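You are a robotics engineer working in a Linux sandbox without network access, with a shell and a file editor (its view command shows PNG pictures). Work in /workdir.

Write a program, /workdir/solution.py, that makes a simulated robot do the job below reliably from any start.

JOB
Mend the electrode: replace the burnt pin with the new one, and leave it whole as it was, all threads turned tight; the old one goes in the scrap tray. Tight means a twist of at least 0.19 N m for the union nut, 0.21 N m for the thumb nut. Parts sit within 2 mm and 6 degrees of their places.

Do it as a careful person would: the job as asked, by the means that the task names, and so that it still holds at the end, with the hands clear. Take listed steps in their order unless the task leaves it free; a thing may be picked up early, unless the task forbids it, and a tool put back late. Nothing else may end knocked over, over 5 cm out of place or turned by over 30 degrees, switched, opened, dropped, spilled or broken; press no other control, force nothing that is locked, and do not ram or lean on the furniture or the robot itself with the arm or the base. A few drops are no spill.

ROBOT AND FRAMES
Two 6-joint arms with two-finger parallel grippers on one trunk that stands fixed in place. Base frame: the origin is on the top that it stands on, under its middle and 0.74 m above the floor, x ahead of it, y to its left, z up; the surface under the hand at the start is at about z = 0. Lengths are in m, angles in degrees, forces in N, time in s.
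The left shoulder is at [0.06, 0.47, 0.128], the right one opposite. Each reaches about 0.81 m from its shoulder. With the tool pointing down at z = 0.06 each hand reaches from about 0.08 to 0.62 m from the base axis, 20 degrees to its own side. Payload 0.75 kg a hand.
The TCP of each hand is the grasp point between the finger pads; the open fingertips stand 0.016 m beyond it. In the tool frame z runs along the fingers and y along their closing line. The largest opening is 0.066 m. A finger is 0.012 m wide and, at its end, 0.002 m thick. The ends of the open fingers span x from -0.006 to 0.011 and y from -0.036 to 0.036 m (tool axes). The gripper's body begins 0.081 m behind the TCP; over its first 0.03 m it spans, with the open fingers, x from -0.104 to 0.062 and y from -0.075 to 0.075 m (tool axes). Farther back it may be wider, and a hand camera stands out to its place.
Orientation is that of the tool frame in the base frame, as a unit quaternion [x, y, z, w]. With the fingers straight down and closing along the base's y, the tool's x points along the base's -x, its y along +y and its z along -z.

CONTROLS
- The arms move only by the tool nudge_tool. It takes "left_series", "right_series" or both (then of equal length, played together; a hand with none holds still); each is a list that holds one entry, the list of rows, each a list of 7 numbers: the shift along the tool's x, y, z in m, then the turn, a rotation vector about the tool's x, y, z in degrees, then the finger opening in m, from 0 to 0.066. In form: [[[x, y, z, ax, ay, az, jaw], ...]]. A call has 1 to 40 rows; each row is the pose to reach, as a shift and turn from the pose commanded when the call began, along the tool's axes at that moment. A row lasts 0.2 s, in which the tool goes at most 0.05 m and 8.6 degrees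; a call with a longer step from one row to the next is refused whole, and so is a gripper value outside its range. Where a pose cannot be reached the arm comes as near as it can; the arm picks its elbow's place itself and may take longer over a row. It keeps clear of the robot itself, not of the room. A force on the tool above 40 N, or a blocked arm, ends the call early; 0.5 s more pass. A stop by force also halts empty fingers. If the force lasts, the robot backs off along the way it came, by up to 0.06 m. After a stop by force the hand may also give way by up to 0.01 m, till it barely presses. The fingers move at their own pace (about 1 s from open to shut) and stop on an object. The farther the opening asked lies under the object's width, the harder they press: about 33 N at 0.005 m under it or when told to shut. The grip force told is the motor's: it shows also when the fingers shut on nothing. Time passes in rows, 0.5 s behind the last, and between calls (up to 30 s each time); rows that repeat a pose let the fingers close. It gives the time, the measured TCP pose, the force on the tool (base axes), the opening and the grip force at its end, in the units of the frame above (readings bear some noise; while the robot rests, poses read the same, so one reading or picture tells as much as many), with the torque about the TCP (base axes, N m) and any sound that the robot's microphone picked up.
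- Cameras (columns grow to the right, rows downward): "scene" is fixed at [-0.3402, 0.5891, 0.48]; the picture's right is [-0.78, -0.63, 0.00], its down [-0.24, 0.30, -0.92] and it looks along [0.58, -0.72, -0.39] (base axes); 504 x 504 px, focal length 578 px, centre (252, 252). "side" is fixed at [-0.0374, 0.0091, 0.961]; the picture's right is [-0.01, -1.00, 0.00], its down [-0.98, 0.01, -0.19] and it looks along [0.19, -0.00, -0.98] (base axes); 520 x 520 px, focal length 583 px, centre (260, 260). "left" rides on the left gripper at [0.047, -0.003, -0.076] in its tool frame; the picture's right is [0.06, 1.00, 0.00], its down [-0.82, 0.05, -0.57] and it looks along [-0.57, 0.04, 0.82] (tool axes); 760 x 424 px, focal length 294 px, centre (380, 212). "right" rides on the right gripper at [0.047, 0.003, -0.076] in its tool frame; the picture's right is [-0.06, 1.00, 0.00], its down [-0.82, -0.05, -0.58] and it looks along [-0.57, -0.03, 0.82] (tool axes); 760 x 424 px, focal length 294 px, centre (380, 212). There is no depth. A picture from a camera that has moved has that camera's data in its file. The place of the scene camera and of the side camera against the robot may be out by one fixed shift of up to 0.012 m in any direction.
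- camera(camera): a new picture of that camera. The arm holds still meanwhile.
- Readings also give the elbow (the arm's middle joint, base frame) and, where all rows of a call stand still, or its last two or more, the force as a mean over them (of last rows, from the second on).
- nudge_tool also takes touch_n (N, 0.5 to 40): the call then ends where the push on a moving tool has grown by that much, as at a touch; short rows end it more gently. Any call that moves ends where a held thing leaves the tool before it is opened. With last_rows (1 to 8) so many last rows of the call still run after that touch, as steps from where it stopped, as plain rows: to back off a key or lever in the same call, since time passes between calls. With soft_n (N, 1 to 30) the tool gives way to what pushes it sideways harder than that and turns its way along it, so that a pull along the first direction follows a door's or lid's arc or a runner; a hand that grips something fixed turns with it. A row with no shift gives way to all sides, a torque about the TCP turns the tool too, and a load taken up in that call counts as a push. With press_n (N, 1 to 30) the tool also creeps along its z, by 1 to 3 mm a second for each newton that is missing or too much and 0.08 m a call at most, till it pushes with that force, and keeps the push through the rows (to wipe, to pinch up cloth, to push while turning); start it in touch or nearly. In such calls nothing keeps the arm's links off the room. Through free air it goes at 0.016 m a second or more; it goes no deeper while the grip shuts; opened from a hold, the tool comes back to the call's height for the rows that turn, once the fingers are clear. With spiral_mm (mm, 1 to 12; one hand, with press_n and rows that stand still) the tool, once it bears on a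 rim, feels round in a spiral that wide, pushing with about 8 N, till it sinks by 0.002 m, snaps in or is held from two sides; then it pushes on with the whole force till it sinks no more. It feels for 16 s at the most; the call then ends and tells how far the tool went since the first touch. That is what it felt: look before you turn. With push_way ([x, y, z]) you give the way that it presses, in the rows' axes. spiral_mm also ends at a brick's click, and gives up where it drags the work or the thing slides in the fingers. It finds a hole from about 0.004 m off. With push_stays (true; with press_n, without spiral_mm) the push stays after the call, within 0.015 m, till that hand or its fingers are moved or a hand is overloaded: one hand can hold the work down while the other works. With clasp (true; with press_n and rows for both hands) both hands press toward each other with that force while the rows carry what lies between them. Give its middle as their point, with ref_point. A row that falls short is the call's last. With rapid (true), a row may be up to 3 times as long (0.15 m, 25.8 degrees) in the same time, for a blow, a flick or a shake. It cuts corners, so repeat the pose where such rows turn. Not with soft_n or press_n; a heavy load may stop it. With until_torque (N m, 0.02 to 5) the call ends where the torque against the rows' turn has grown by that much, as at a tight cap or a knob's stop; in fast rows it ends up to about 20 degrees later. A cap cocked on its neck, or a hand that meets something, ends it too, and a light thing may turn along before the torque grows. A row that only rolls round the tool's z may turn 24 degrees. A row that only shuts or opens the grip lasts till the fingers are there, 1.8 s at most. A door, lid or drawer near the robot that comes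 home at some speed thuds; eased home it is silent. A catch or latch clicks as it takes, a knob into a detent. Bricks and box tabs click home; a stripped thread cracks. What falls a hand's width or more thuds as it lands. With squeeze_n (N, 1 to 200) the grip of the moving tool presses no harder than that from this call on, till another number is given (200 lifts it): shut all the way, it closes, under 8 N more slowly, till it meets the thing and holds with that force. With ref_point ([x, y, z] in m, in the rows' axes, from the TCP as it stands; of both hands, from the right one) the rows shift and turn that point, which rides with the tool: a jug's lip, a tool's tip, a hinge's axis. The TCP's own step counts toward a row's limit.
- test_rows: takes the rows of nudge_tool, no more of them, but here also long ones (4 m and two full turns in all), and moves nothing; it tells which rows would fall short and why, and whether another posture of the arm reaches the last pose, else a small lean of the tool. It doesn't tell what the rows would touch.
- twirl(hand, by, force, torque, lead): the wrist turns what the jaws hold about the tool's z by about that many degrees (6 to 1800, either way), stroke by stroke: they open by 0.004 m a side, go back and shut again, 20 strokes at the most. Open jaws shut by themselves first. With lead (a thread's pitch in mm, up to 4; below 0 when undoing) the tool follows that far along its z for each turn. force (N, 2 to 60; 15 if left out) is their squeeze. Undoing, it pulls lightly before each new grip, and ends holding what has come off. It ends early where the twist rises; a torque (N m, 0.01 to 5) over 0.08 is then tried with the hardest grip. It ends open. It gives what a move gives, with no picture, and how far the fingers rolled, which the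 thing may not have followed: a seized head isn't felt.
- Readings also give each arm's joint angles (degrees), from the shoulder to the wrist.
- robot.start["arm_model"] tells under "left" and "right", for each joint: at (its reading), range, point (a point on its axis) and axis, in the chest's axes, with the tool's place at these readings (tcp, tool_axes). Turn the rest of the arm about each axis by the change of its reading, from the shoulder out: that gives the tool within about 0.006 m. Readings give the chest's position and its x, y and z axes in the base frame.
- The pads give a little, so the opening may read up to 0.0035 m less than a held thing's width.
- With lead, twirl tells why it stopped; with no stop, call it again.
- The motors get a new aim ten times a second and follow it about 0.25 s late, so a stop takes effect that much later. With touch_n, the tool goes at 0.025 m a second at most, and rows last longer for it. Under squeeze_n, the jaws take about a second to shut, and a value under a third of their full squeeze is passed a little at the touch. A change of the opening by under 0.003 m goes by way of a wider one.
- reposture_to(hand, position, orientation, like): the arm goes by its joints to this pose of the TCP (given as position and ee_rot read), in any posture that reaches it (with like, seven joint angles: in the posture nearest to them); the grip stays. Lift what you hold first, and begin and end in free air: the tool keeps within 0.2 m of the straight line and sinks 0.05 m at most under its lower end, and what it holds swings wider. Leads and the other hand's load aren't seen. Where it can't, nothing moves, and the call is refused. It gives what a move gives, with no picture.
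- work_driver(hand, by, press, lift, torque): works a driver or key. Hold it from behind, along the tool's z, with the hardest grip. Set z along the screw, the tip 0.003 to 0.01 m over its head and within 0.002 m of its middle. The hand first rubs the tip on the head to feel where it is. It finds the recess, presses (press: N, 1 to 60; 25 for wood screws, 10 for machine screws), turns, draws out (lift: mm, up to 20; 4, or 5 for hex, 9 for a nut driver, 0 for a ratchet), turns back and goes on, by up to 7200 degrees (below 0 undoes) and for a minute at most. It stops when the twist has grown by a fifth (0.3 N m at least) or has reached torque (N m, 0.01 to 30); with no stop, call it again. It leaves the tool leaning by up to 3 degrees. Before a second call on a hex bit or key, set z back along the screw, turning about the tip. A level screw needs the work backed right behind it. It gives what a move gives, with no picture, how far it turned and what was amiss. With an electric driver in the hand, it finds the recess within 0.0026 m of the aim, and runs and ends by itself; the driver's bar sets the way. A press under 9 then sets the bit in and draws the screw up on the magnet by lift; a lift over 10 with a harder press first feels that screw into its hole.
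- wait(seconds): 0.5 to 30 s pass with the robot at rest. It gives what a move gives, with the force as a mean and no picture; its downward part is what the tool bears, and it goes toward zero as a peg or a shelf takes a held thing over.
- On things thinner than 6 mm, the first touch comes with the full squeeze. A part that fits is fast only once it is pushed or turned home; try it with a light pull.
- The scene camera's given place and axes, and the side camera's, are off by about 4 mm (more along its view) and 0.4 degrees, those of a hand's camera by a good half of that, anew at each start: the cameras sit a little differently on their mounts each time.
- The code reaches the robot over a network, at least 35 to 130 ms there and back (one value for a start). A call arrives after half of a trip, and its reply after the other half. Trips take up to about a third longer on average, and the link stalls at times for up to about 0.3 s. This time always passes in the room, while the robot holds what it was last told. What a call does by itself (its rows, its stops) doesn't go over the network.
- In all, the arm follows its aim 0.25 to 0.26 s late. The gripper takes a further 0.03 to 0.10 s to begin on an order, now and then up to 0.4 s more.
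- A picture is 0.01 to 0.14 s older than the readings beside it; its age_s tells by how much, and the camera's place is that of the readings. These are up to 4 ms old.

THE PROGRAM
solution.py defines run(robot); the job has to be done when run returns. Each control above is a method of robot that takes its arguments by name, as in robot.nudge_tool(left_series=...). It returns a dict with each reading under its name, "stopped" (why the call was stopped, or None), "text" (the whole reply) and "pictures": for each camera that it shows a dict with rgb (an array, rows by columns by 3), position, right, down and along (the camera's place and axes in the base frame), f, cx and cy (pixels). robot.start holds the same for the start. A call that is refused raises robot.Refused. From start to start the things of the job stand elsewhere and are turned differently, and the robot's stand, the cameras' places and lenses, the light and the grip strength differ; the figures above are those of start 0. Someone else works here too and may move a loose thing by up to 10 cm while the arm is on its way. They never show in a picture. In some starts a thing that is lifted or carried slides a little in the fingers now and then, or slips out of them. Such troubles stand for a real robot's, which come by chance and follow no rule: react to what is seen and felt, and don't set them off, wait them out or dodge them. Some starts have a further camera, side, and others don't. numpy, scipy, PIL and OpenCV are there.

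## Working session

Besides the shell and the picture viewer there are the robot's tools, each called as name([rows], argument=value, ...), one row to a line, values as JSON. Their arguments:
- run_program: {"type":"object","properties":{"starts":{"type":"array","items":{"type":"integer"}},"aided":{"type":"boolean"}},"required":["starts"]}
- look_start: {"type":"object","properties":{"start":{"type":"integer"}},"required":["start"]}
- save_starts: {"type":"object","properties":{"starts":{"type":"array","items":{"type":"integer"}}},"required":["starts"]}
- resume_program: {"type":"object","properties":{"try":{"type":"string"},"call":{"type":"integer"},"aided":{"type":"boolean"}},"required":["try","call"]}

Start 0 reads:
clock: 0.0
left_position: [0.3329, 0.1166, 0.2547]
left_ee_rot: [0.003, 1.0, 0.006, -0.004]
left_force: [-0.5, 0.6, -0.6]
left_wrist_torque: [-0.02, -0.07, 0.01]
left_opening: 0.066
left_grip_force: 0.0
left_joint angles: [52.3, 19.6, 0.0, 58.2, 0.0, 103.2, 52.0]
left_elbow: [0.1558, 0.346, 0.3909]
right_position: [0.3121, -0.1636, 0.2554]
right_ee_rot: [-0.003, 1.0, -0.006, -0.006]
right_force: [0.1, 0.4, -0.6]
right_wrist_torque: [0.01, -0.07, 0.0]
right_opening: 0.066
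right_grip_force: 0.1
right_joint angles: [50.5, 8.4, 0.0, 74.1, 0.1, 98.5, 50.2]
right_elbow: [0.1249, -0.3911, 0.416]
chest position: [-0.0002, -0.0001, 0.1281]
chest axes: [[1.0, 0.0, 0.0], [0.0, 1.0, 0.0], [0.0, 0.0, 1.0]]
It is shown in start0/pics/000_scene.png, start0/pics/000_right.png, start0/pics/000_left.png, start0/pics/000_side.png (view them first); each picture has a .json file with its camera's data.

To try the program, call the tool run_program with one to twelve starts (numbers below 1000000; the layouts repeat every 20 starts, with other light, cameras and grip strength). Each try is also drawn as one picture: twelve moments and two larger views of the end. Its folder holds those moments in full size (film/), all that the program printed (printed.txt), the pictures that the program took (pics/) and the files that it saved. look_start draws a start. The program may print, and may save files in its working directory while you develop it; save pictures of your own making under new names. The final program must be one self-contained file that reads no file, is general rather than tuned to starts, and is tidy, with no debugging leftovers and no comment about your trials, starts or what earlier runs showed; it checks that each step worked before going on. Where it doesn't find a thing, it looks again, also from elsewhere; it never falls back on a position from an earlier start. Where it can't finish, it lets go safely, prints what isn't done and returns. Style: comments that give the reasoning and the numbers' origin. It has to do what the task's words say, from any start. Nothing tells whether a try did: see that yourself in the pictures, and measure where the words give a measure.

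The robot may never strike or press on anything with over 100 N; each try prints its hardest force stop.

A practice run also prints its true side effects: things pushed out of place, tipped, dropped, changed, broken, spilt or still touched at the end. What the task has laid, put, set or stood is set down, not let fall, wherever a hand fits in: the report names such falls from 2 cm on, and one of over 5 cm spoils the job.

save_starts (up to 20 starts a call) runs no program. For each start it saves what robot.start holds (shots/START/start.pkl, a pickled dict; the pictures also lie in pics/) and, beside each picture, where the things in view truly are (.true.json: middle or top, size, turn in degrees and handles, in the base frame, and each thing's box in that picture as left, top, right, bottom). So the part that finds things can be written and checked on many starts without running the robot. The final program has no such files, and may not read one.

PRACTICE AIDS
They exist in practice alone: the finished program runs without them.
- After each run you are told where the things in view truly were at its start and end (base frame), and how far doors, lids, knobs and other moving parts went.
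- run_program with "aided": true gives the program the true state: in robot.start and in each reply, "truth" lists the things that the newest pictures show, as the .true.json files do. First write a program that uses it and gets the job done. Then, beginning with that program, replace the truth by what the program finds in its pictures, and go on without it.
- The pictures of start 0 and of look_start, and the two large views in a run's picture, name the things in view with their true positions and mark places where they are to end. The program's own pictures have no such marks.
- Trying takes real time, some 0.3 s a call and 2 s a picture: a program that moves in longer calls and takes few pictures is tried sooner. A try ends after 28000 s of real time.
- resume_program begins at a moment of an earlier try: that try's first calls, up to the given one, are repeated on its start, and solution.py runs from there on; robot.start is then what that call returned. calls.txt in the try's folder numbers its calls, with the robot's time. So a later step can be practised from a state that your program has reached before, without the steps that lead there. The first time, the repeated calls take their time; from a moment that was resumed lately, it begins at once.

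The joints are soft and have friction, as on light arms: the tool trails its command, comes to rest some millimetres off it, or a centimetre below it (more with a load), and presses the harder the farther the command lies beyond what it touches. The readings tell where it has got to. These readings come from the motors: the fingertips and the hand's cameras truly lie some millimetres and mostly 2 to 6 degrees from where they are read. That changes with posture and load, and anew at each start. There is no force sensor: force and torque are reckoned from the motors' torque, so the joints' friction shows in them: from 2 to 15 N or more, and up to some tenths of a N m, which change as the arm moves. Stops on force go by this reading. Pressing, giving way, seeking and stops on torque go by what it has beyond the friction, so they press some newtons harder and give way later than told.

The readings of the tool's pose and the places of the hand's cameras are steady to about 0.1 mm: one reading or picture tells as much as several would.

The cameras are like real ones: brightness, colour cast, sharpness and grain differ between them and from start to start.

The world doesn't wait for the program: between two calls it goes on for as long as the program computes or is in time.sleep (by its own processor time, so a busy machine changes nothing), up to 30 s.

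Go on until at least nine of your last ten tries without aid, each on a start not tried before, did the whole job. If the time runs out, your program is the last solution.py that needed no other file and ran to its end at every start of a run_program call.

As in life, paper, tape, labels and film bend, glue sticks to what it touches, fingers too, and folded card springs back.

```bash
cd /workdir; ls -laR . | head -50; cat start0/pics/*.json; nproc; free -g
```

```text
.:
total 16
drwxr-xr-x  4 agent agent 4096 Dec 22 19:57 .
drwxr-xr-x 22 root  root  4096 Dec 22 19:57 ..
drwxr-xr-x  2 agent agent 4096 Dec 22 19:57 pics
drwxr-xr-x  3 agent agent 4096 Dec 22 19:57 start0

./pics:
total 8
drwxr-xr-x 2 agent agent 4096 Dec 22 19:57 .
drwxr-xr-x 4 agent agent 4096 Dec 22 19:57 ..

./start0:
total 12
drwxr-xr-x 3 agent agent 4096 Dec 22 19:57 .
drwxr-xr-x 4 agent agent 4096 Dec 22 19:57 ..
drwxr-xr-x 2 agent agent 4096 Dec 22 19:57 pics

./start0/pics:
total 1572
drwxr-xr-x 2 agent agent   4096 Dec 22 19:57 .
drwxr-xr-x 3 agent agent   4096 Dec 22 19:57 ..
-rw-r--r-- 1 agent agent    196 Jan  1  1970 000_left.json
-rw-r--r-- 1 agent agent 403032 Jan  1  1970 000_left.png
-rw-r--r-- 1 agent agent    200 Jan  1  1970 000_right.json
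-rw-r--r-- 1 agent agent 394769 Jan  1  1970 000_right.png
-rw-r--r-- 1 agent agent    197 Jan  1  1970 000_scene.json
-rw-r--r-- 1 agent agent 407026 Jan  1  1970 000_scene.png
-rw-r--r-- 1 agent agent    196 Jan  1  1970 000_side.json
-rw-r--r-- 1 agent agent 372076 Jan  1  1970 000_side.png
{"position": [0.2866, 0.1136, 0.331], "right": [-0.0552, 0.9984, 0.0133], "down": [0.8214, 0.0378, 0.569], "along": [0.5676, 0.0424, -0.8222], "f": 294.1, "cx": 380.0, "cy": 212.0, "age_s": 0.047}{"position": [0.2661, -0.1599, 0.3314], "right": [0.055, 0.9984, -0.0128], "down": [0.8231, -0.0381, 0.5666], "along": [0.5652, -0.0417, -0.8239], "f": 294.1, "cx": 380.0, "cy": 212.0, "age_s": 0.037}{"position": [-0.3402, 0.5891, 0.48], "right": [-0.7789, -0.6272, 0.0], "down": [-0.2435, 0.3024, -0.9216], "along": [0.578, -0.7178, -0.3882], "f": 578.4, "cx": 252.0, "cy": 252.0, "age_s": 0.072}{"position": [-0.0374, 0.0091, 0.961], "right": [-0.0088, -1.0, 0.0], "down": [-0.9811, 0.0087, -0.1932], "along": [0.1932, -0.0017, -0.9812], "f": 582.8, "cx": 260.0, "cy": 260.0, "age_s": 0.124}2
               total        used        free      shared  buff/cache   available
Mem:               3           0           3           0           0           3
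Swap:              0           0           0
```

View /workdir/start0/pics/000_scene.png

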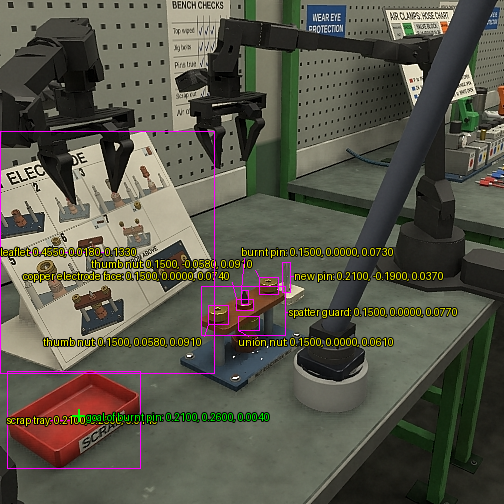

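View /workdir/start0/pics/000_right.png

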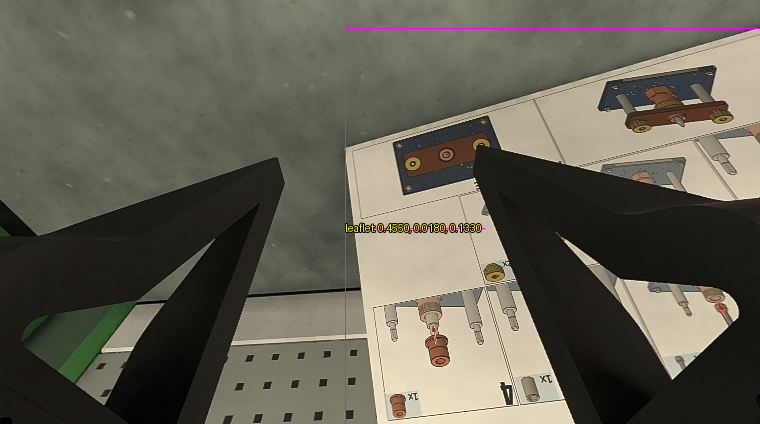

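View /workdir/start0/pics/000_left.png

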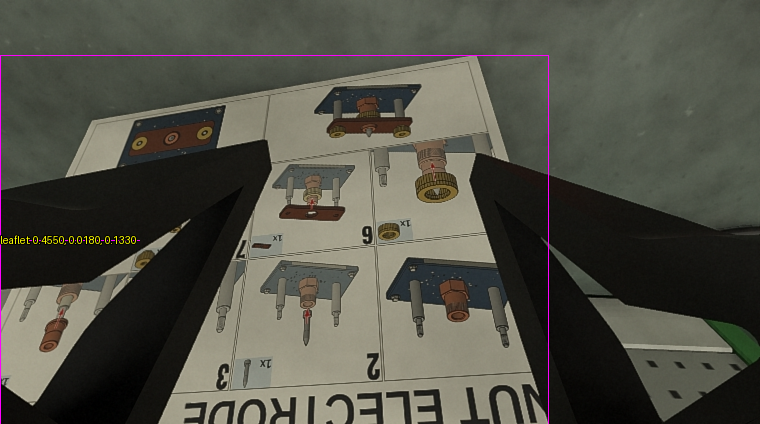

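View /workdir/start0/pics/000_side.png

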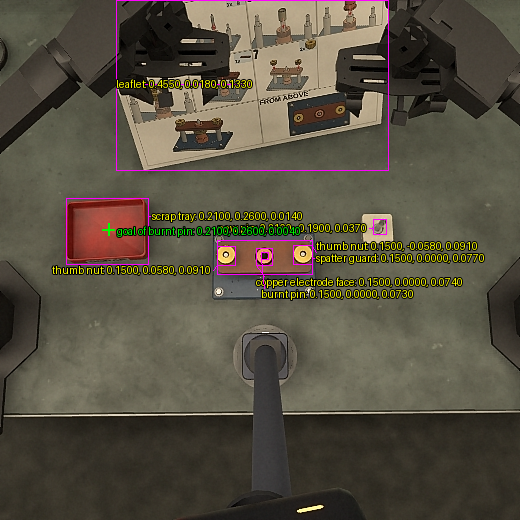

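save_starts(starts=[0,1,2,3,4,5,6,7,8,9,10,11,12,13,14,15,16,17,18,19])

```text
shots/0: start.pkl, pics/000_scene.true.json, pics/000_right.true.json, pics/000_left.true.json, pics/000_side.true.json
shots/1: start.pkl, pics/000_scene.true.json, pics/000_right.true.json, pics/000_left.true.json, pics/000_side.true.json
shots/2: start.pkl, pics/000_scene.true.json, pics/000_right.true.json, pics/000_left.true.json, pics/000_side.true.json
shots/3: start.pkl, pics/000_scene.true.json, pics/000_right.true.json, pics/000_left.true.json, pics/000_side.true.json
shots/4: start.pkl, pics/000_scene.true.json, pics/000_right.true.json, pics/000_left.true.json, pics/000_side.true.json
shots/5: start.pkl, pics/000_scene.true.json, pics/000_right.true.json, pics/000_left.true.json, pics/000_side.true.json
shots/6: start.pkl, pics/000_scene.true.json, pics/000_right.true.json, pics/000_left.true.json, pics/000_side.true.json
shots/7: start.pkl, pics/000_scene.true.json, pics/000_right.true.json, pics/000_left.true.json, pics/000_side.true.json
shots/8: start.pkl, pics/000_scene.true.json, pics/000_right.true.json, pics/000_left.true.json, pics/000_side.true.json
shots/9: start.pkl, pics/000_scene.true.json, pics/000_right.true.json, pics/000_left.true.json, pics/000_side.true.json
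shots/10: start.pkl, pics/000_scene.true.json, pics/000_right.true.json, pics/000_left.true.json, pics/000_side.true.json
shots/11: start.pkl, pics/000_scene.true.json, pics/000_right.true.json, pics/000_left.true.json, pics/000_side.true.json
shots/12: start.pkl, pics/000_scene.true.json, pics/000_right.true.json, pics/000_left.true.json, pics/000_side.true.json
shots/13: start.pkl, pics/000_scene.true.json, pics/000_right.true.json, pics/000_left.true.json, pics/000_side.true.json
shots/14: start.pkl, pics/000_scene.true.json, pics/000_right.true.json, pics/000_left.true.json, pics/000_side.true.json
shots/15: start.pkl, pics/000_scene.true.json, pics/000_right.true.json, pics/000_left.true.json, pics/000_side.true.json
shots/16: start.pkl, pics/000_scene.true.json, pics/000_right.true.json, pics/000_left.true.json, pics/000_side.true.json
shots/17: start.pkl, pics/000_scene.true.json, pics/000_right.true.json, pics/000_left.true.json, pics/000_side.true.json
shots/18: start.pkl, pics/000_scene.true.json, pics/000_right.true.json, pics/000_left.true.json, pics/000_side.true.json
shots/19: start.pkl, pics/000_scene.true.json, pics/000_right.true.json, pics/000_left.true.json, pics/000_side.true.json
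```

```bash
cd /workdir; ls shots/0 shots/0/pics; cat shots/0/pics/000_side.true.json; echo; python3 -c "
import pickle
d=pickle.load(open('shots/0/start.pkl','rb'))
for k,v in d.items():
    if k!='pictures': print(k, v)
print({k:list(v.keys()) for k,v in d['pictures'].items()})
"; python3 -V; pip list 2>/dev/null
```

```text
shots/0:
pics
start.pkl

shots/0/pics:
000_left.json
000_left.png
000_left.true.json
000_right.json
000_right.png
000_right.true.json
000_scene.json
000_scene.png
000_scene.true.json
000_side.json
000_side.png
000_side.true.json
{"time_s": 0.0, "things": [{"name": "new pin", "centre": [0.21, -0.19, 0.037], "size": [0.016, 0.016, 0.066], "yaw": -90.0, "tilt": 0, "foot_top_z": [0.004, 0.07], "box": [373, 219, 386, 234]}, {"name": "copper electrode face", "centre": [0.15, 0.0, 0.074], "size": [0.03, 0.03, 0.028], "yaw": -90.0, "tilt": 0, "foot_top_z": [0.06, 0.088], "box": [256, 248, 272, 265]}, {"name": "spatter guard", "centre": [0.15, 0.0, 0.077], "size": [0.144, 0.05, 0.01], "yaw": -90.0, "tilt": 0, "foot_top_z": [0.072, 0.082], "box": [217, 240, 312, 274]}, {"name": "union nut", "centre": [0.15, 0.0, 0.061], "size": [0.042, 0.042, 0.018], "yaw": -90.0, "tilt": 0, "foot_top_z": [0.052, 0.07]}, {"name": "thumb nut", "centre": [0.15, 0.058, 0.091], "size": [0.028, 0.028, 0.018], "yaw": -90.0, "tilt": 0, "foot_top_z": [0.082, 0.1], "box": [217, 246, 235, 265]}, {"name": "thumb nut", "centre": [0.15, -0.058, 0.091], "size": [0.028, 0.028, 0.018], "yaw": -90.0, "tilt": 0, "foot_top_z": [0.082, 0.1], "box": [293, 245, 312, 264]}, {"name": "burnt pin", "centre": [0.15, 0.0, 0.073], "size": [0.016, 0.016, 0.066], "yaw": -90.0, "tilt": 0, "foot_top_z": [0.04, 0.106], "box": [261, 252, 268, 259]}, {"name": "scrap tray", "top": [0.21, 0.26, 0.004], "size":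 [0.124, 0.094], "yaw": -87.0}, {"name": "leaflet", "centre": [0.455, 0.018, 0.133], "size": [0.42, 0.193, 0.265], "yaw": -79.0, "tilt": 0, "foot_top_z": [0.0, 0.265], "box": [116, 0, 388, 170]}, {"name": "scrap tray", "centre": [0.21, 0.26, 0.014], "size": [0.13, 0.1, 0.028], "yaw": -87.0, "tilt": 0, "foot_top_z": [0.0, 0.028], "box": [66, 198, 148, 264]}]}
stopped None
text clock: 0.0
left_position: [0.3329, 0.1166, 0.2547]
left_ee_rot: [0.003, 1.0, 0.006, -0.004]
left_force: [-0.5, 0.6, -0.6]
left_wrist_torque: [-0.02, -0.07, 0.01]
left_opening: 0.066
left_grip_force: 0.0
left_joint angles: [52.3, 19.6, 0.0, 58.2, 0.0, 103.2, 52.0]
left_elbow: [0.1558, 0.346, 0.3909]
right_position: [0.3121, -0.1636, 0.2554]
right_ee_rot: [-0.003, 1.0, -0.006, -0.006]
right_force: [0.1, 0.4, -0.6]
right_wrist_torque: [0.01, -0.07, 0.0]
right_opening: 0.066
right_grip_force: 0.1
right_joint angles: [50.5, 8.4, 0.0, 74.1, 0.1, 98.5, 50.2]
right_elbow: [0.1249, -0.3911, 0.416]
chest position: [-0.0002, -0.0001, 0.1281]
chest axes: [[1.0, 0.0, 0.0], [0.0, 1.0, 0.0], [0.0, 0.0, 1.0]]
clock 0.0
left_position [0.3329, 0.1166, 0.2547]
left_ee_rot [0.003, 1.0, 0.006, -0.004]
left_force [-0.5, 0.6, -0.6]
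left_wrist_torque [-0.02, -0.07, 0.01]
left_opening 0.066
left_grip_force 0.0
left_joint angles [52.3, 19.6, 0.0, 58.2, 0.0, 103.2, 52.0]
left_elbow [0.1558, 0.346, 0.3909]
right_position [0.3121, -0.1636, 0.2554]
right_ee_rot [-0.003, 1.0, -0.006, -0.006]
right_force [0.1, 0.4, -0.6]
right_wrist_torque [0.01, -0.07, 0.0]
right_opening 0.066
right_grip_force 0.1
right_joint angles [50.5, 8.4, 0.0, 74.1, 0.1, 98.5, 50.2]
right_elbow [0.1249, -0.3911, 0.416]
chest position [-0.0002, -0.0001, 0.1281]
chest axes [[1.0, 0.0, 0.0], [0.0, 1.0, 0.0], [0.0, 0.0, 1.0]]
arm_model {'left': {'at': [52.33, 19.58, 0.0, 58.15, 0.0, 103.21, 52.02], 'range': [[-175.0, 175.0], [-104.0, 70.0], [0.0, 0.0], [2.0, 178.0], [-175.0, 175.0], [-105.0, 126.0], [-175.0, 175.0]], 'point': [[0.06, 0.47, -0.048], [0.06, 0.47, 0.0], [0.06, 0.47, 0.0], [0.1557, 0.346, 0.2627], [0.2752, 0.1913, 0.3052], [0.3349, 0.114, 0.3265], [0.3338, 0.1153, 0.2218]], 'axis': [[0.0, 0.0, -1.0], [0.7916, 0.6111, 0.0], [0.0, 0.0, 0.0], [0.7916, 0.6111, 0.0], [-0.5971, 0.7735, -0.2125], [0.7916, 0.6111, 0.0], [0.0101, -0.013, 0.9999]], 'slides': [False, False, False, False, False, False, False], 'tcp': [0.3329, 0.1166, 0.1268], 'tool_axes': [[-0.9999, 0.0046, 0.0093], [0.0047, 0.9999, 0.0129], [-0.0093, 0.013, -0.9999]]}, 'right': {'at': [50.48, 8.4, 0.0, 74.13, 0.13, 98.47, 50.15], 'range': [[-175.0, 175.0], [-104.0, 70.0], [0.0, 0.0], [2.0, 178.0], [-175.0, 175.0], [-105.0, 126.0], [-175.0, 175.0]], 'point': [[0.06, -0.47, -0.048], [0.06, -0.47, 0.0], [0.06, -0.47, 0.0], [0.1254, -0.3908, 0.2881], [0.2516, -0.2378, 0.3141], [0.3147, -0.1613, 0.3271], [0.3133, -0.1626, 0.2224]], 'axis': [[0.0, 0.0, 1.0], [-0.7714, 0.6364, 0.0], [0.0, 0.0, 0.0], [-0.7714, 0.6364, 0.0], [0.631, 0.7648, 0.1301], [-0.7715, 0.6362, 0.0022], [-0.0127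, -0.0119, -0.9998]], 'slides': [False, False, False, False, False, False, False], 'tcp': [0.3122, -0.1637, 0.1274], 'tool_axes': [[-0.9999, -0.0051, 0.012], [-0.0052, 0.9999, -0.0119], [-0.0119, -0.0119, -0.9999]]}}
{'scene': ['position', 'right', 'down', 'along', 'f', 'cx', 'cy', 'age_s', 'rgb'], 'right': ['position', 'right', 'down', 'along', 'f', 'cx', 'cy', 'age_s', 'rgb'], 'left': ['position', 'right', 'down', 'along', 'f', 'cx', 'cy', 'age_s', 'rgb'], 'side': ['position', 'right', 'down', 'along', 'f', 'cx', 'cy', 'age_s', 'rgb']}
Python 3.13.15
```

```bash
cd /workdir; python3 -c "
import json,pickle
for s in range(20):
    d=pickle.load(open(f'shots/{s}/start.pkl','rb'))
    print('---',s,list(d['pictures'].keys()), d['left_position'],d['right_position'], [ (k,p['rgb'].shape,round(p['f'])) for k,p in d['pictures'].items()])
    print('   scene', d['pictures']['scene']['position'])
    t=json.load(open(f'shots/{s}/pics/000_side.true.json'))
    print(json.dumps(t)[:100])
"
```

```text
--- 0 ['scene', 'right', 'left', 'side'] [0.3329, 0.1166, 0.2547] [0.3121, -0.1636, 0.2554] [('scene', (504, 504, 3), 578), ('right', (424, 760, 3), 294), ('left', (424, 760, 3), 294), ('side', (520, 520, 3), 583)]
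   scene [-0.3402  0.5891  0.48  ]
{"time_s": 0.0, "things": [{"name": "new pin", "centre": [0.21, -0.19, 0.037], "size": [0.016, 0.016
--- 1 ['scene', 'right', 'left', 'side'] [0.2721, 0.096, 0.3008] [0.3285, -0.1295, 0.2551] [('scene', (504, 504, 3), 596), ('right', (424, 760, 3), 294), ('left', (424, 760, 3), 294), ('side', (520, 520, 3), 574)]
   scene [ 0.7023 -0.5488  0.4916]
{"time_s": 0.0, "things": [{"name": "new pin", "centre": [0.04, 0.19, 0.037], "size": [0.016, 0.016,
--- 2 ['scene', 'right', 'left', 'side'] [0.3304, 0.1235, 0.2547] [0.3307, -0.1234, 0.2551] [('scene', (504, 504, 3), 692), ('right', (424, 760, 3), 294), ('left', (424, 760, 3), 294), ('side', (520, 520, 3), 606)]
   scene [-0.7168 -1.1176  0.6344]
{"time_s": 0.0, "things": [{"name": "new pin", "centre": [0.21, -0.19, 0.037], "size": [0.016, 0.016
--- 3 ['scene', 'right', 'left', 'side'] [0.3188, 0.1517, 0.2551] [0.3334, -0.1167, 0.2547] [('scene', (504, 504, 3), 692), ('right', (424, 760, 3), 294), ('left', (424, 760, 3), 294), ('side', (520, 520, 3), 689)]
   scene [-0.8015 -1.0726  0.5618]
{"time_s": 0.0, "things": [{"name": "new pin", "centre": [0.21, -0.19, 0.037], "size": [0.016, 0.016
--- 4 ['scene', 'right', 'left', 'side'] [0.2721, 0.0965, 0.3005] [0.3139, -0.1601, 0.2556] [('scene', (504, 504, 3), 692), ('right', (424, 760, 3), 294), ('left', (424, 760, 3), 294), ('side', (520, 520, 3), 630)]
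   scene [-0.8047 -1.1259  0.5295]
{"time_s": 0.0, "things": [{"name": "new pin", "centre": [0.21, -0.19, 0.037], "size": [0.016, 0.016
--- 5 ['scene', 'right', 'left', 'side'] [0.3227, 0.1433, 0.2549] [0.3324, -0.119, 0.2546] [('scene', (504, 504, 3), 692), ('right', (424, 760, 3), 294), ('left', (424, 760, 3), 294), ('side', (520, 520, 3), 634)]
   scene [ 0.9327 -0.8348  0.4428]
{"time_s": 0.0, "things": [{"name": "new pin", "centre": [0.09, 0.19, 0.037], "size": [0.016, 0.016,
--- 6 ['scene', 'right', 'left', 'side'] [0.3217, 0.146, 0.2549] [0.2712, -0.0985, 0.2982] [('scene', (504, 504, 3), 645), ('right', (424, 760, 3), 294), ('left', (424, 760, 3), 294), ('side', (520, 520, 3), 612)]
   scene [-0.415   0.6556  0.3347]
{"time_s": 0.0, "things": [{"name": "new pin", "centre": [0.21, -0.19, 0.037], "size": [0.016, 0.016
--- 7 ['scene', 'right', 'left', 'side'] [0.3288, 0.1278, 0.2551] [0.3366, -0.1065, 0.2545] [('scene', (504, 504, 3), 587), ('right', (424, 760, 3), 294), ('left', (424, 760, 3), 294), ('side', (520, 520, 3), 614)]
   scene [-0.2568 -0.6003  0.3894]
{"time_s": 0.0, "things": [{"name": "new pin", "centre": [0.21, -0.19, 0.037], "size": [0.016, 0.016
--- 8 ['scene', 'right', 'left', 'side'] [0.3186, 0.1517, 0.2548] [0.3293, -0.1271, 0.255] [('scene', (504, 504, 3), 565), ('right', (424, 760, 3), 294), ('left', (424, 760, 3), 294), ('side', (520, 520, 3), 563)]
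   scene [0.5362 0.5419 0.4563]
{"time_s": 0.0, "things": [{"name": "new pin", "centre": [0.09, 0.19, 0.037], "size": [0.016, 0.016,
--- 9 ['scene', 'right', 'left', 'side'] [0.3248, 0.1383, 0.2552] [0.3351, -0.1112, 0.2545] [('scene', (504, 504, 3), 692), ('right', (424, 760, 3), 294), ('left', (424, 760, 3), 294), ('side', (520, 520, 3), 504)]
   scene [-0.4658 -0.8371  0.393 ]
{"time_s": 0.0, "things": [{"name": "new pin", "centre": [0.21, -0.19, 0.037], "size": [0.016, 0.016
--- 10 ['scene', 'right', 'left', 'side'] [0.3214, 0.146, 0.2554] [0.3223, -0.1429, 0.2552] [('scene', (504, 504, 3), 618), ('right', (424, 760, 3), 294), ('left', (424, 760, 3), 294), ('side', (520, 520, 3), 714)]
   scene [-0.468   0.5964  0.344 ]
{"time_s": 0.0, "things": [{"name": "new pin", "centre": [0.21, -0.19, 0.037], "size": [0.016, 0.016
--- 11 ['scene', 'right', 'left', 'side'] [0.3337, 0.1134, 0.2549] [0.3125, -0.1647, 0.2763] [('scene', (504, 504, 3), 548), ('right', (424, 760, 3), 294), ('left', (424, 760, 3), 294), ('side', (520, 520, 3), 581)]
   scene [-0.3923 -0.4415  0.4796]
{"time_s": 0.0, "things": [{"name": "new pin", "centre": [0.21, -0.19, 0.037], "size": [0.016, 0.016
--- 12 ['scene', 'right', 'left', 'side'] [0.329, 0.1273, 0.2549] [0.3101, -0.1687, 0.2551] [('scene', (504, 504, 3), 556), ('right', (424, 760, 3), 294), ('left', (424, 760, 3), 294), ('side', (520, 520, 3), 626)]
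   scene [0.5789 0.5009 0.3633]
{"time_s": 0.0, "things": [{"name": "new pin", "centre": [0.04, 0.19, 0.037], "size": [0.016, 0.016,
--- 13 ['scene', 'right', 'left', 'side'] [0.2542, 0.1373, 0.3005] [0.3158, -0.1584, 0.2554] [('scene', (504, 504, 3), 692), ('right', (424, 760, 3), 294), ('left', (424, 760, 3), 294), ('side', (520, 520, 3), 620)]
   scene [-0.5826 -0.7674  0.616 ]
{"time_s": 0.0, "things": [{"name": "new pin", "centre": [0.21, -0.19, 0.037], "size": [0.016, 0.016
--- 14 ['scene', 'right', 'left', 'side'] [0.3247, 0.1377, 0.2554] [0.3042, -0.1801, 0.2552] [('scene', (504, 504, 3), 692), ('right', (424, 760, 3), 294), ('left', (424, 760, 3), 294), ('side', (520, 520, 3), 580)]
   scene [-0.6322  0.7945  0.3876]
{"time_s": 0.0, "things": [{"name": "new pin", "centre": [0.21, -0.19, 0.037], "size": [0.016, 0.016
--- 15 ['scene', 'right', 'left', 'side'] [0.3234, 0.1408, 0.2547] [0.3214, -0.144, 0.2547] [('scene', (504, 504, 3), 692), ('right', (424, 760, 3), 294), ('left', (424, 760, 3), 294), ('side', (520, 520, 3), 643)]
   scene [-0.5437  0.8496  0.3804]
{"time_s": 0.0, "things": [{"name": "new pin", "centre": [0.21, -0.19, 0.037], "size": [0.016, 0.016
--- 16 ['scene', 'right', 'left', 'side'] [0.3236, 0.1412, 0.2805] [0.2722, -0.0943, 0.2771] [('scene', (504, 504, 3), 599), ('right', (424, 760, 3), 294), ('left', (424, 760, 3), 294), ('side', (520, 520, 3), 714)]
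   scene [-0.4582  0.564   0.3509]
{"time_s": 0.0, "things": [{"name": "new pin", "centre": [0.21, -0.19, 0.037], "size": [0.016, 0.016
--- 17 ['scene', 'right', 'left', 'side'] [0.3147, 0.1607, 0.2547] [0.3314, -0.1218, 0.2551] [('scene', (504, 504, 3), 692), ('right', (424, 760, 3), 294), ('left', (424, 760, 3), 294), ('side', (520, 520, 3), 546)]
   scene [1.2816 0.7562 0.7919]
{"time_s": 0.0, "things": [{"name": "new pin", "centre": [0.04, 0.19, 0.037], "size": [0.016, 0.016,
--- 18 ['scene', 'right', 'left', 'side'] [0.3169, 0.155, 0.255] [0.3361, -0.1068, 0.2542] [('scene', (504, 504, 3), 548), ('right', (424, 760, 3), 294), ('left', (424, 760, 3), 294), ('side', (520, 520, 3), 651)]
   scene [-0.4962  0.4458  0.4985]
{"time_s": 0.0, "things": [{"name": "new pin", "centre": [0.21, -0.19, 0.037], "size": [0.016, 0.016
--- 19 ['scene', 'right', 'left', 'side'] [0.3264, 0.1345, 0.2548] [0.3163, -0.1542, 0.2552] [('scene', (504, 504, 3), 510), ('right', (424, 760, 3), 294), ('left', (424, 760, 3), 294), ('side', (520, 520, 3), 636)]
   scene [-0.4669 -0.3338  0.3938]
{"time_s": 0.0, "things": [{"name": "new pin", "centre": [0.21, -0.19, 0.037], "size": [0.016, 0.016
```

```bash
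cd /workdir; python3 -c "
import json,pickle
for s in range(20):
    print('---',s)
    seen={}
    for c in ['side','scene','left','right']:
        t=json.load(open(f'shots/{s}/pics/000_{c}.true.json'))
        for th in t['things']:
            key=(th['name'],tuple(th.get('centre',th.get('top'))))
            seen[key]=th
    for k,th in seen.items():
        if 'centre' in th and th['name'] not in ('copper electrode face','union nut','burnt pin'): print('   ',k,th['size'],th['yaw'])
"
python3 -c "
from PIL import Image
import numpy as np
for c in ['side','scene']:
  for part in range(2):
    ims=[Image.open(f'/workdir/shots/{s}/pics/000_{c}.png').resize((400,400)) for s in range(part*10,part*10+10)]
    M=Image.new('RGB',(2000,800))
    for i,im in enumerate(ims): M.paste(im,((i%5)*400,(i//5)*400))
    M.save(f'/tmp/m_{c}{part}.png')
"
```

```text
--- 0
    ('new pin', (0.21, -0.19, 0.037)) [0.016, 0.016, 0.066] -90.0
    ('spatter guard', (0.15, 0.0, 0.077)) [0.144, 0.05, 0.01] -90.0
    ('thumb nut', (0.15, 0.058, 0.091)) [0.028, 0.028, 0.018] -90.0
    ('thumb nut', (0.15, -0.058, 0.091)) [0.028, 0.028, 0.018] -90.0
    ('leaflet', (0.455, 0.018, 0.133)) [0.42, 0.193, 0.265] -79.0
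    ('scrap tray', (0.21, 0.26, 0.014)) [0.13, 0.1, 0.028] -87.0
--- 1
    ('new pin', (0.04, 0.19, 0.037)) [0.016, 0.016, 0.066] 90.0
    ('spatter guard', (0.1, 0.0, 0.077)) [0.144, 0.05, 0.01] 90.0
    ('thumb nut', (0.1, -0.058, 0.091)) [0.028, 0.028, 0.018] 90.0
    ('thumb nut', (0.1, 0.058, 0.091)) [0.028, 0.028, 0.018] 90.0
    ('scrap tray', (0.04, -0.26, 0.014)) [0.13, 0.1, 0.028] 93.0
--- 2
    ('new pin', (0.21, -0.19, 0.037)) [0.016, 0.016, 0.066] -90.0
    ('spatter guard', (0.15, 0.0, 0.077)) [0.144, 0.05, 0.01] -90.0
    ('thumb nut', (0.15, 0.058, 0.091)) [0.028, 0.028, 0.018] -90.0
    ('thumb nut', (0.15, -0.058, 0.091)) [0.028, 0.028, 0.018] -90.0
    ('leaflet', (0.452, 0.028, 0.133)) [0.42, 0.193, 0.265] -92.0
    ('scrap tray', (0.21, 0.26, 0.014)) [0.13, 0.1, 0.028] -87.0
--- 3
    ('new pin', (0.21, -0.19, 0.037)) [0.016, 0.016, 0.066] -90.0
    ('spatter guard', (0.15, 0.0, 0.077)) [0.144, 0.05, 0.01] -90.0
    ('thumb nut', (0.15, 0.058, 0.091)) [0.028, 0.028, 0.018] -90.0
    ('thumb nut', (0.15, -0.058, 0.091)) [0.028, 0.028, 0.018] -90.0
    ('leaflet', (0.424, -0.037, 0.133)) [0.42, 0.193, 0.265] -103.0
    ('scrap tray', (0.21, 0.26, 0.014)) [0.13, 0.1, 0.028] -87.0
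--- 4
    ('new pin', (0.21, -0.19, 0.037)) [0.016, 0.016, 0.066] -90.0
    ('spatter guard', (0.15, 0.0, 0.077)) [0.144, 0.05, 0.01] -90.0
    ('thumb nut', (0.15, 0.058, 0.091)) [0.028, 0.028, 0.018] -90.0
    ('thumb nut', (0.15, -0.058, 0.091)) [0.028, 0.028, 0.018] -90.0
    ('leaflet', (0.396, -0.038, 0.133)) [0.42, 0.193, 0.265] -91.0
    ('scrap tray', (0.21, 0.26, 0.014)) [0.13, 0.1, 0.028] -87.0
--- 5
    ('new pin', (0.09, 0.19, 0.037)) [0.016, 0.016, 0.066] 90.0
    ('spatter guard', (0.15, 0.0, 0.077)) [0.144, 0.05, 0.01] 90.0
    ('thumb nut', (0.15, -0.058, 0.091)) [0.028, 0.028, 0.018] 90.0
    ('thumb nut', (0.15, 0.058, 0.091)) [0.028, 0.028, 0.018] 90.0
    ('scrap tray', (0.09, -0.26, 0.014)) [0.13, 0.1, 0.028] 93.0
--- 6
    ('new pin', (0.21, -0.19, 0.037)) [0.016, 0.016, 0.066] -90.0
    ('spatter guard', (0.15, 0.0, 0.077)) [0.144, 0.05, 0.01] -90.0
    ('thumb nut', (0.15, 0.058, 0.091)) [0.028, 0.028, 0.018] -90.0
    ('thumb nut', (0.15, -0.058, 0.091)) [0.028, 0.028, 0.018] -90.0
    ('leaflet', (0.464, -0.111, 0.133)) [0.42, 0.193, 0.265] -81.0
    ('scrap tray', (0.21, 0.26, 0.014)) [0.13, 0.1, 0.028] -87.0
--- 7
    ('new pin', (0.21, -0.19, 0.037)) [0.016, 0.016, 0.066] -90.0
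    ('spatter guard', (0.15, 0.0, 0.077)) [0.144, 0.05, 0.01] -90.0
    ('thumb nut', (0.15, 0.058, 0.091)) [0.028, 0.028, 0.018] -90.0
    ('thumb nut', (0.15, -0.058, 0.091)) [0.028, 0.028, 0.018] -90.0
    ('leaflet', (0.388, -0.088, 0.133)) [0.42, 0.193, 0.265] -102.0
    ('scrap tray', (0.21, 0.26, 0.014)) [0.13, 0.1, 0.028] -87.0
--- 8
    ('new pin', (0.09, 0.19, 0.037)) [0.016, 0.016, 0.066] 90.0
    ('spatter guard', (0.15, 0.0, 0.077)) [0.144, 0.05, 0.01] 90.0
    ('thumb nut', (0.15, -0.058, 0.091)) [0.028, 0.028, 0.018] 90.0
    ('thumb nut', (0.15, 0.058, 0.091)) [0.028, 0.028, 0.018] 90.0
    ('scrap tray', (0.09, -0.26, 0.014)) [0.13, 0.1, 0.028] 93.0
--- 9
    ('new pin', (0.21, -0.19, 0.037)) [0.016, 0.016, 0.066] -90.0
    ('spatter guard', (0.15, 0.0, 0.077)) [0.144, 0.05, 0.01] -90.0
    ('thumb nut', (0.15, 0.058, 0.091)) [0.028, 0.028, 0.018] -90.0
    ('thumb nut', (0.15, -0.058, 0.091)) [0.028, 0.028, 0.018] -90.0
    ('leaflet', (0.455, -0.013, 0.133)) [0.42, 0.193, 0.265] -107.0
    ('scrap tray', (0.21, 0.26, 0.014)) [0.13, 0.1, 0.028] -87.0
--- 10
    ('new pin', (0.21, -0.19, 0.037)) [0.016, 0.016, 0.066] -90.0
    ('spatter guard', (0.15, 0.0, 0.077)) [0.144, 0.05, 0.01] -90.0
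    ('thumb nut', (0.15, 0.058, 0.091)) [0.028, 0.028, 0.018] -90.0
    ('thumb nut', (0.15, -0.058, 0.091)) [0.028, 0.028, 0.018] -90.0
    ('leaflet', (0.43, -0.092, 0.133)) [0.42, 0.193, 0.265] -74.0
    ('scrap tray', (0.21, 0.26, 0.014)) [0.13, 0.1, 0.028] -87.0
--- 11
    ('new pin', (0.21, -0.19, 0.037)) [0.016, 0.016, 0.066] -90.0
    ('spatter guard', (0.15, 0.0, 0.077)) [0.144, 0.05, 0.01] -90.0
    ('thumb nut', (0.15, 0.058, 0.091)) [0.028, 0.028, 0.018] -90.0
    ('thumb nut', (0.15, -0.058, 0.091)) [0.028, 0.028, 0.018] -90.0
    ('leaflet', (0.42, 0.102, 0.133)) [0.42, 0.193, 0.265] -95.0
    ('scrap tray', (0.21, 0.26, 0.014)) [0.13, 0.1, 0.028] -87.0
--- 12
    ('new pin', (0.04, 0.19, 0.037)) [0.016, 0.016, 0.066] 90.0
    ('spatter guard', (0.1, 0.0, 0.077)) [0.144, 0.05, 0.01] 90.0
    ('thumb nut', (0.1, -0.058, 0.091)) [0.028, 0.028, 0.018] 90.0
    ('thumb nut', (0.1, 0.058, 0.091)) [0.028, 0.028, 0.018] 90.0
    ('scrap tray', (0.04, -0.26, 0.014)) [0.13, 0.1, 0.028] 93.0
--- 13
    ('new pin', (0.21, -0.19, 0.037)) [0.016, 0.016, 0.066] -90.0
    ('spatter guard', (0.15, 0.0, 0.077)) [0.144, 0.05, 0.01] -90.0
    ('thumb nut', (0.15, 0.058, 0.091)) [0.028, 0.028, 0.018] -90.0
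    ('thumb nut', (0.15, -0.058, 0.091)) [0.028, 0.028, 0.018] -90.0
    ('leaflet', (0.357, -0.111, 0.133)) [0.42, 0.193, 0.265] -97.0
    ('scrap tray', (0.21, 0.26, 0.014)) [0.13, 0.1, 0.028] -87.0
--- 14
    ('new pin', (0.21, -0.19, 0.037)) [0.016, 0.016, 0.066] -90.0
    ('spatter guard', (0.15, 0.0, 0.077)) [0.144, 0.05, 0.01] -90.0
    ('thumb nut', (0.15, 0.058, 0.091)) [0.028, 0.028, 0.018] -90.0
    ('thumb nut', (0.15, -0.058, 0.091)) [0.028, 0.028, 0.018] -90.0
    ('leaflet', (0.377, 0.106, 0.133)) [0.42, 0.193, 0.265] -81.0
    ('scrap tray', (0.152, 0.155, 0.014)) [0.13, 0.1, 0.028] -159.0
--- 15
    ('new pin', (0.21, -0.19, 0.037)) [0.016, 0.016, 0.066] -90.0
    ('spatter guard', (0.15, 0.0, 0.077)) [0.144, 0.05, 0.01] -90.0
    ('thumb nut', (0.15, 0.058, 0.091)) [0.028, 0.028, 0.018] -90.0
    ('thumb nut', (0.15, -0.058, 0.091)) [0.028, 0.028, 0.018] -90.0
    ('leaflet', (0.461, -0.028, 0.133)) [0.42, 0.193, 0.265] -75.0
    ('scrap tray', (0.152, 0.156, 0.014)) [0.13, 0.1, 0.028] -14.0
--- 16
    ('new pin', (0.21, -0.19, 0.037)) [0.016, 0.016, 0.066] -90.0
    ('spatter guard', (0.15, 0.0, 0.077)) [0.144, 0.05, 0.01] -90.0
    ('thumb nut', (0.15, 0.058, 0.091)) [0.028, 0.028, 0.018] -90.0
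    ('thumb nut', (0.15, -0.058, 0.091)) [0.028, 0.028, 0.018] -90.0
    ('leaflet', (0.429, -0.023, 0.133)) [0.42, 0.193, 0.265] -80.0
    ('scrap tray', (0.21, 0.26, 0.014)) [0.13, 0.1, 0.028] -87.0
--- 17
    ('new pin', (0.04, 0.19, 0.037)) [0.016, 0.016, 0.066] 90.0
    ('spatter guard', (0.1, 0.0, 0.077)) [0.144, 0.05, 0.01] 90.0
    ('thumb nut', (0.1, -0.058, 0.091)) [0.028, 0.028, 0.018] 90.0
    ('thumb nut', (0.1, 0.058, 0.091)) [0.028, 0.028, 0.018] 90.0
    ('scrap tray', (0.04, -0.26, 0.014)) [0.13, 0.1, 0.028] 93.0
--- 18
    ('new pin', (0.21, -0.19, 0.037)) [0.016, 0.016, 0.066] -90.0
    ('spatter guard', (0.15, 0.0, 0.077)) [0.144, 0.05, 0.01] -90.0
    ('thumb nut', (0.15, 0.058, 0.091)) [0.028, 0.028, 0.018] -90.0
    ('thumb nut', (0.15, -0.058, 0.091)) [0.028, 0.028, 0.018] -90.0
    ('leaflet', (0.44, -0.052, 0.133)) [0.42, 0.193, 0.265] -74.0
    ('scrap tray', (0.21, 0.26, 0.014)) [0.13, 0.1, 0.028] -87.0
--- 19
    ('new pin', (0.21, -0.19, 0.037)) [0.016, 0.016, 0.066] -90.0
    ('spatter guard', (0.15, 0.0, 0.077)) [0.144, 0.05, 0.01] -90.0
    ('thumb nut', (0.15, 0.058, 0.091)) [0.028, 0.028, 0.018] -90.0
    ('thumb nut', (0.15, -0.058, 0.091)) [0.028, 0.028, 0.018] -90.0
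    ('leaflet', (0.485, 0.033, 0.133)) [0.42, 0.193, 0.265] -102.0
    ('scrap tray', (0.21, 0.26, 0.014)) [0.13, 0.1, 0.028] -87.0
```

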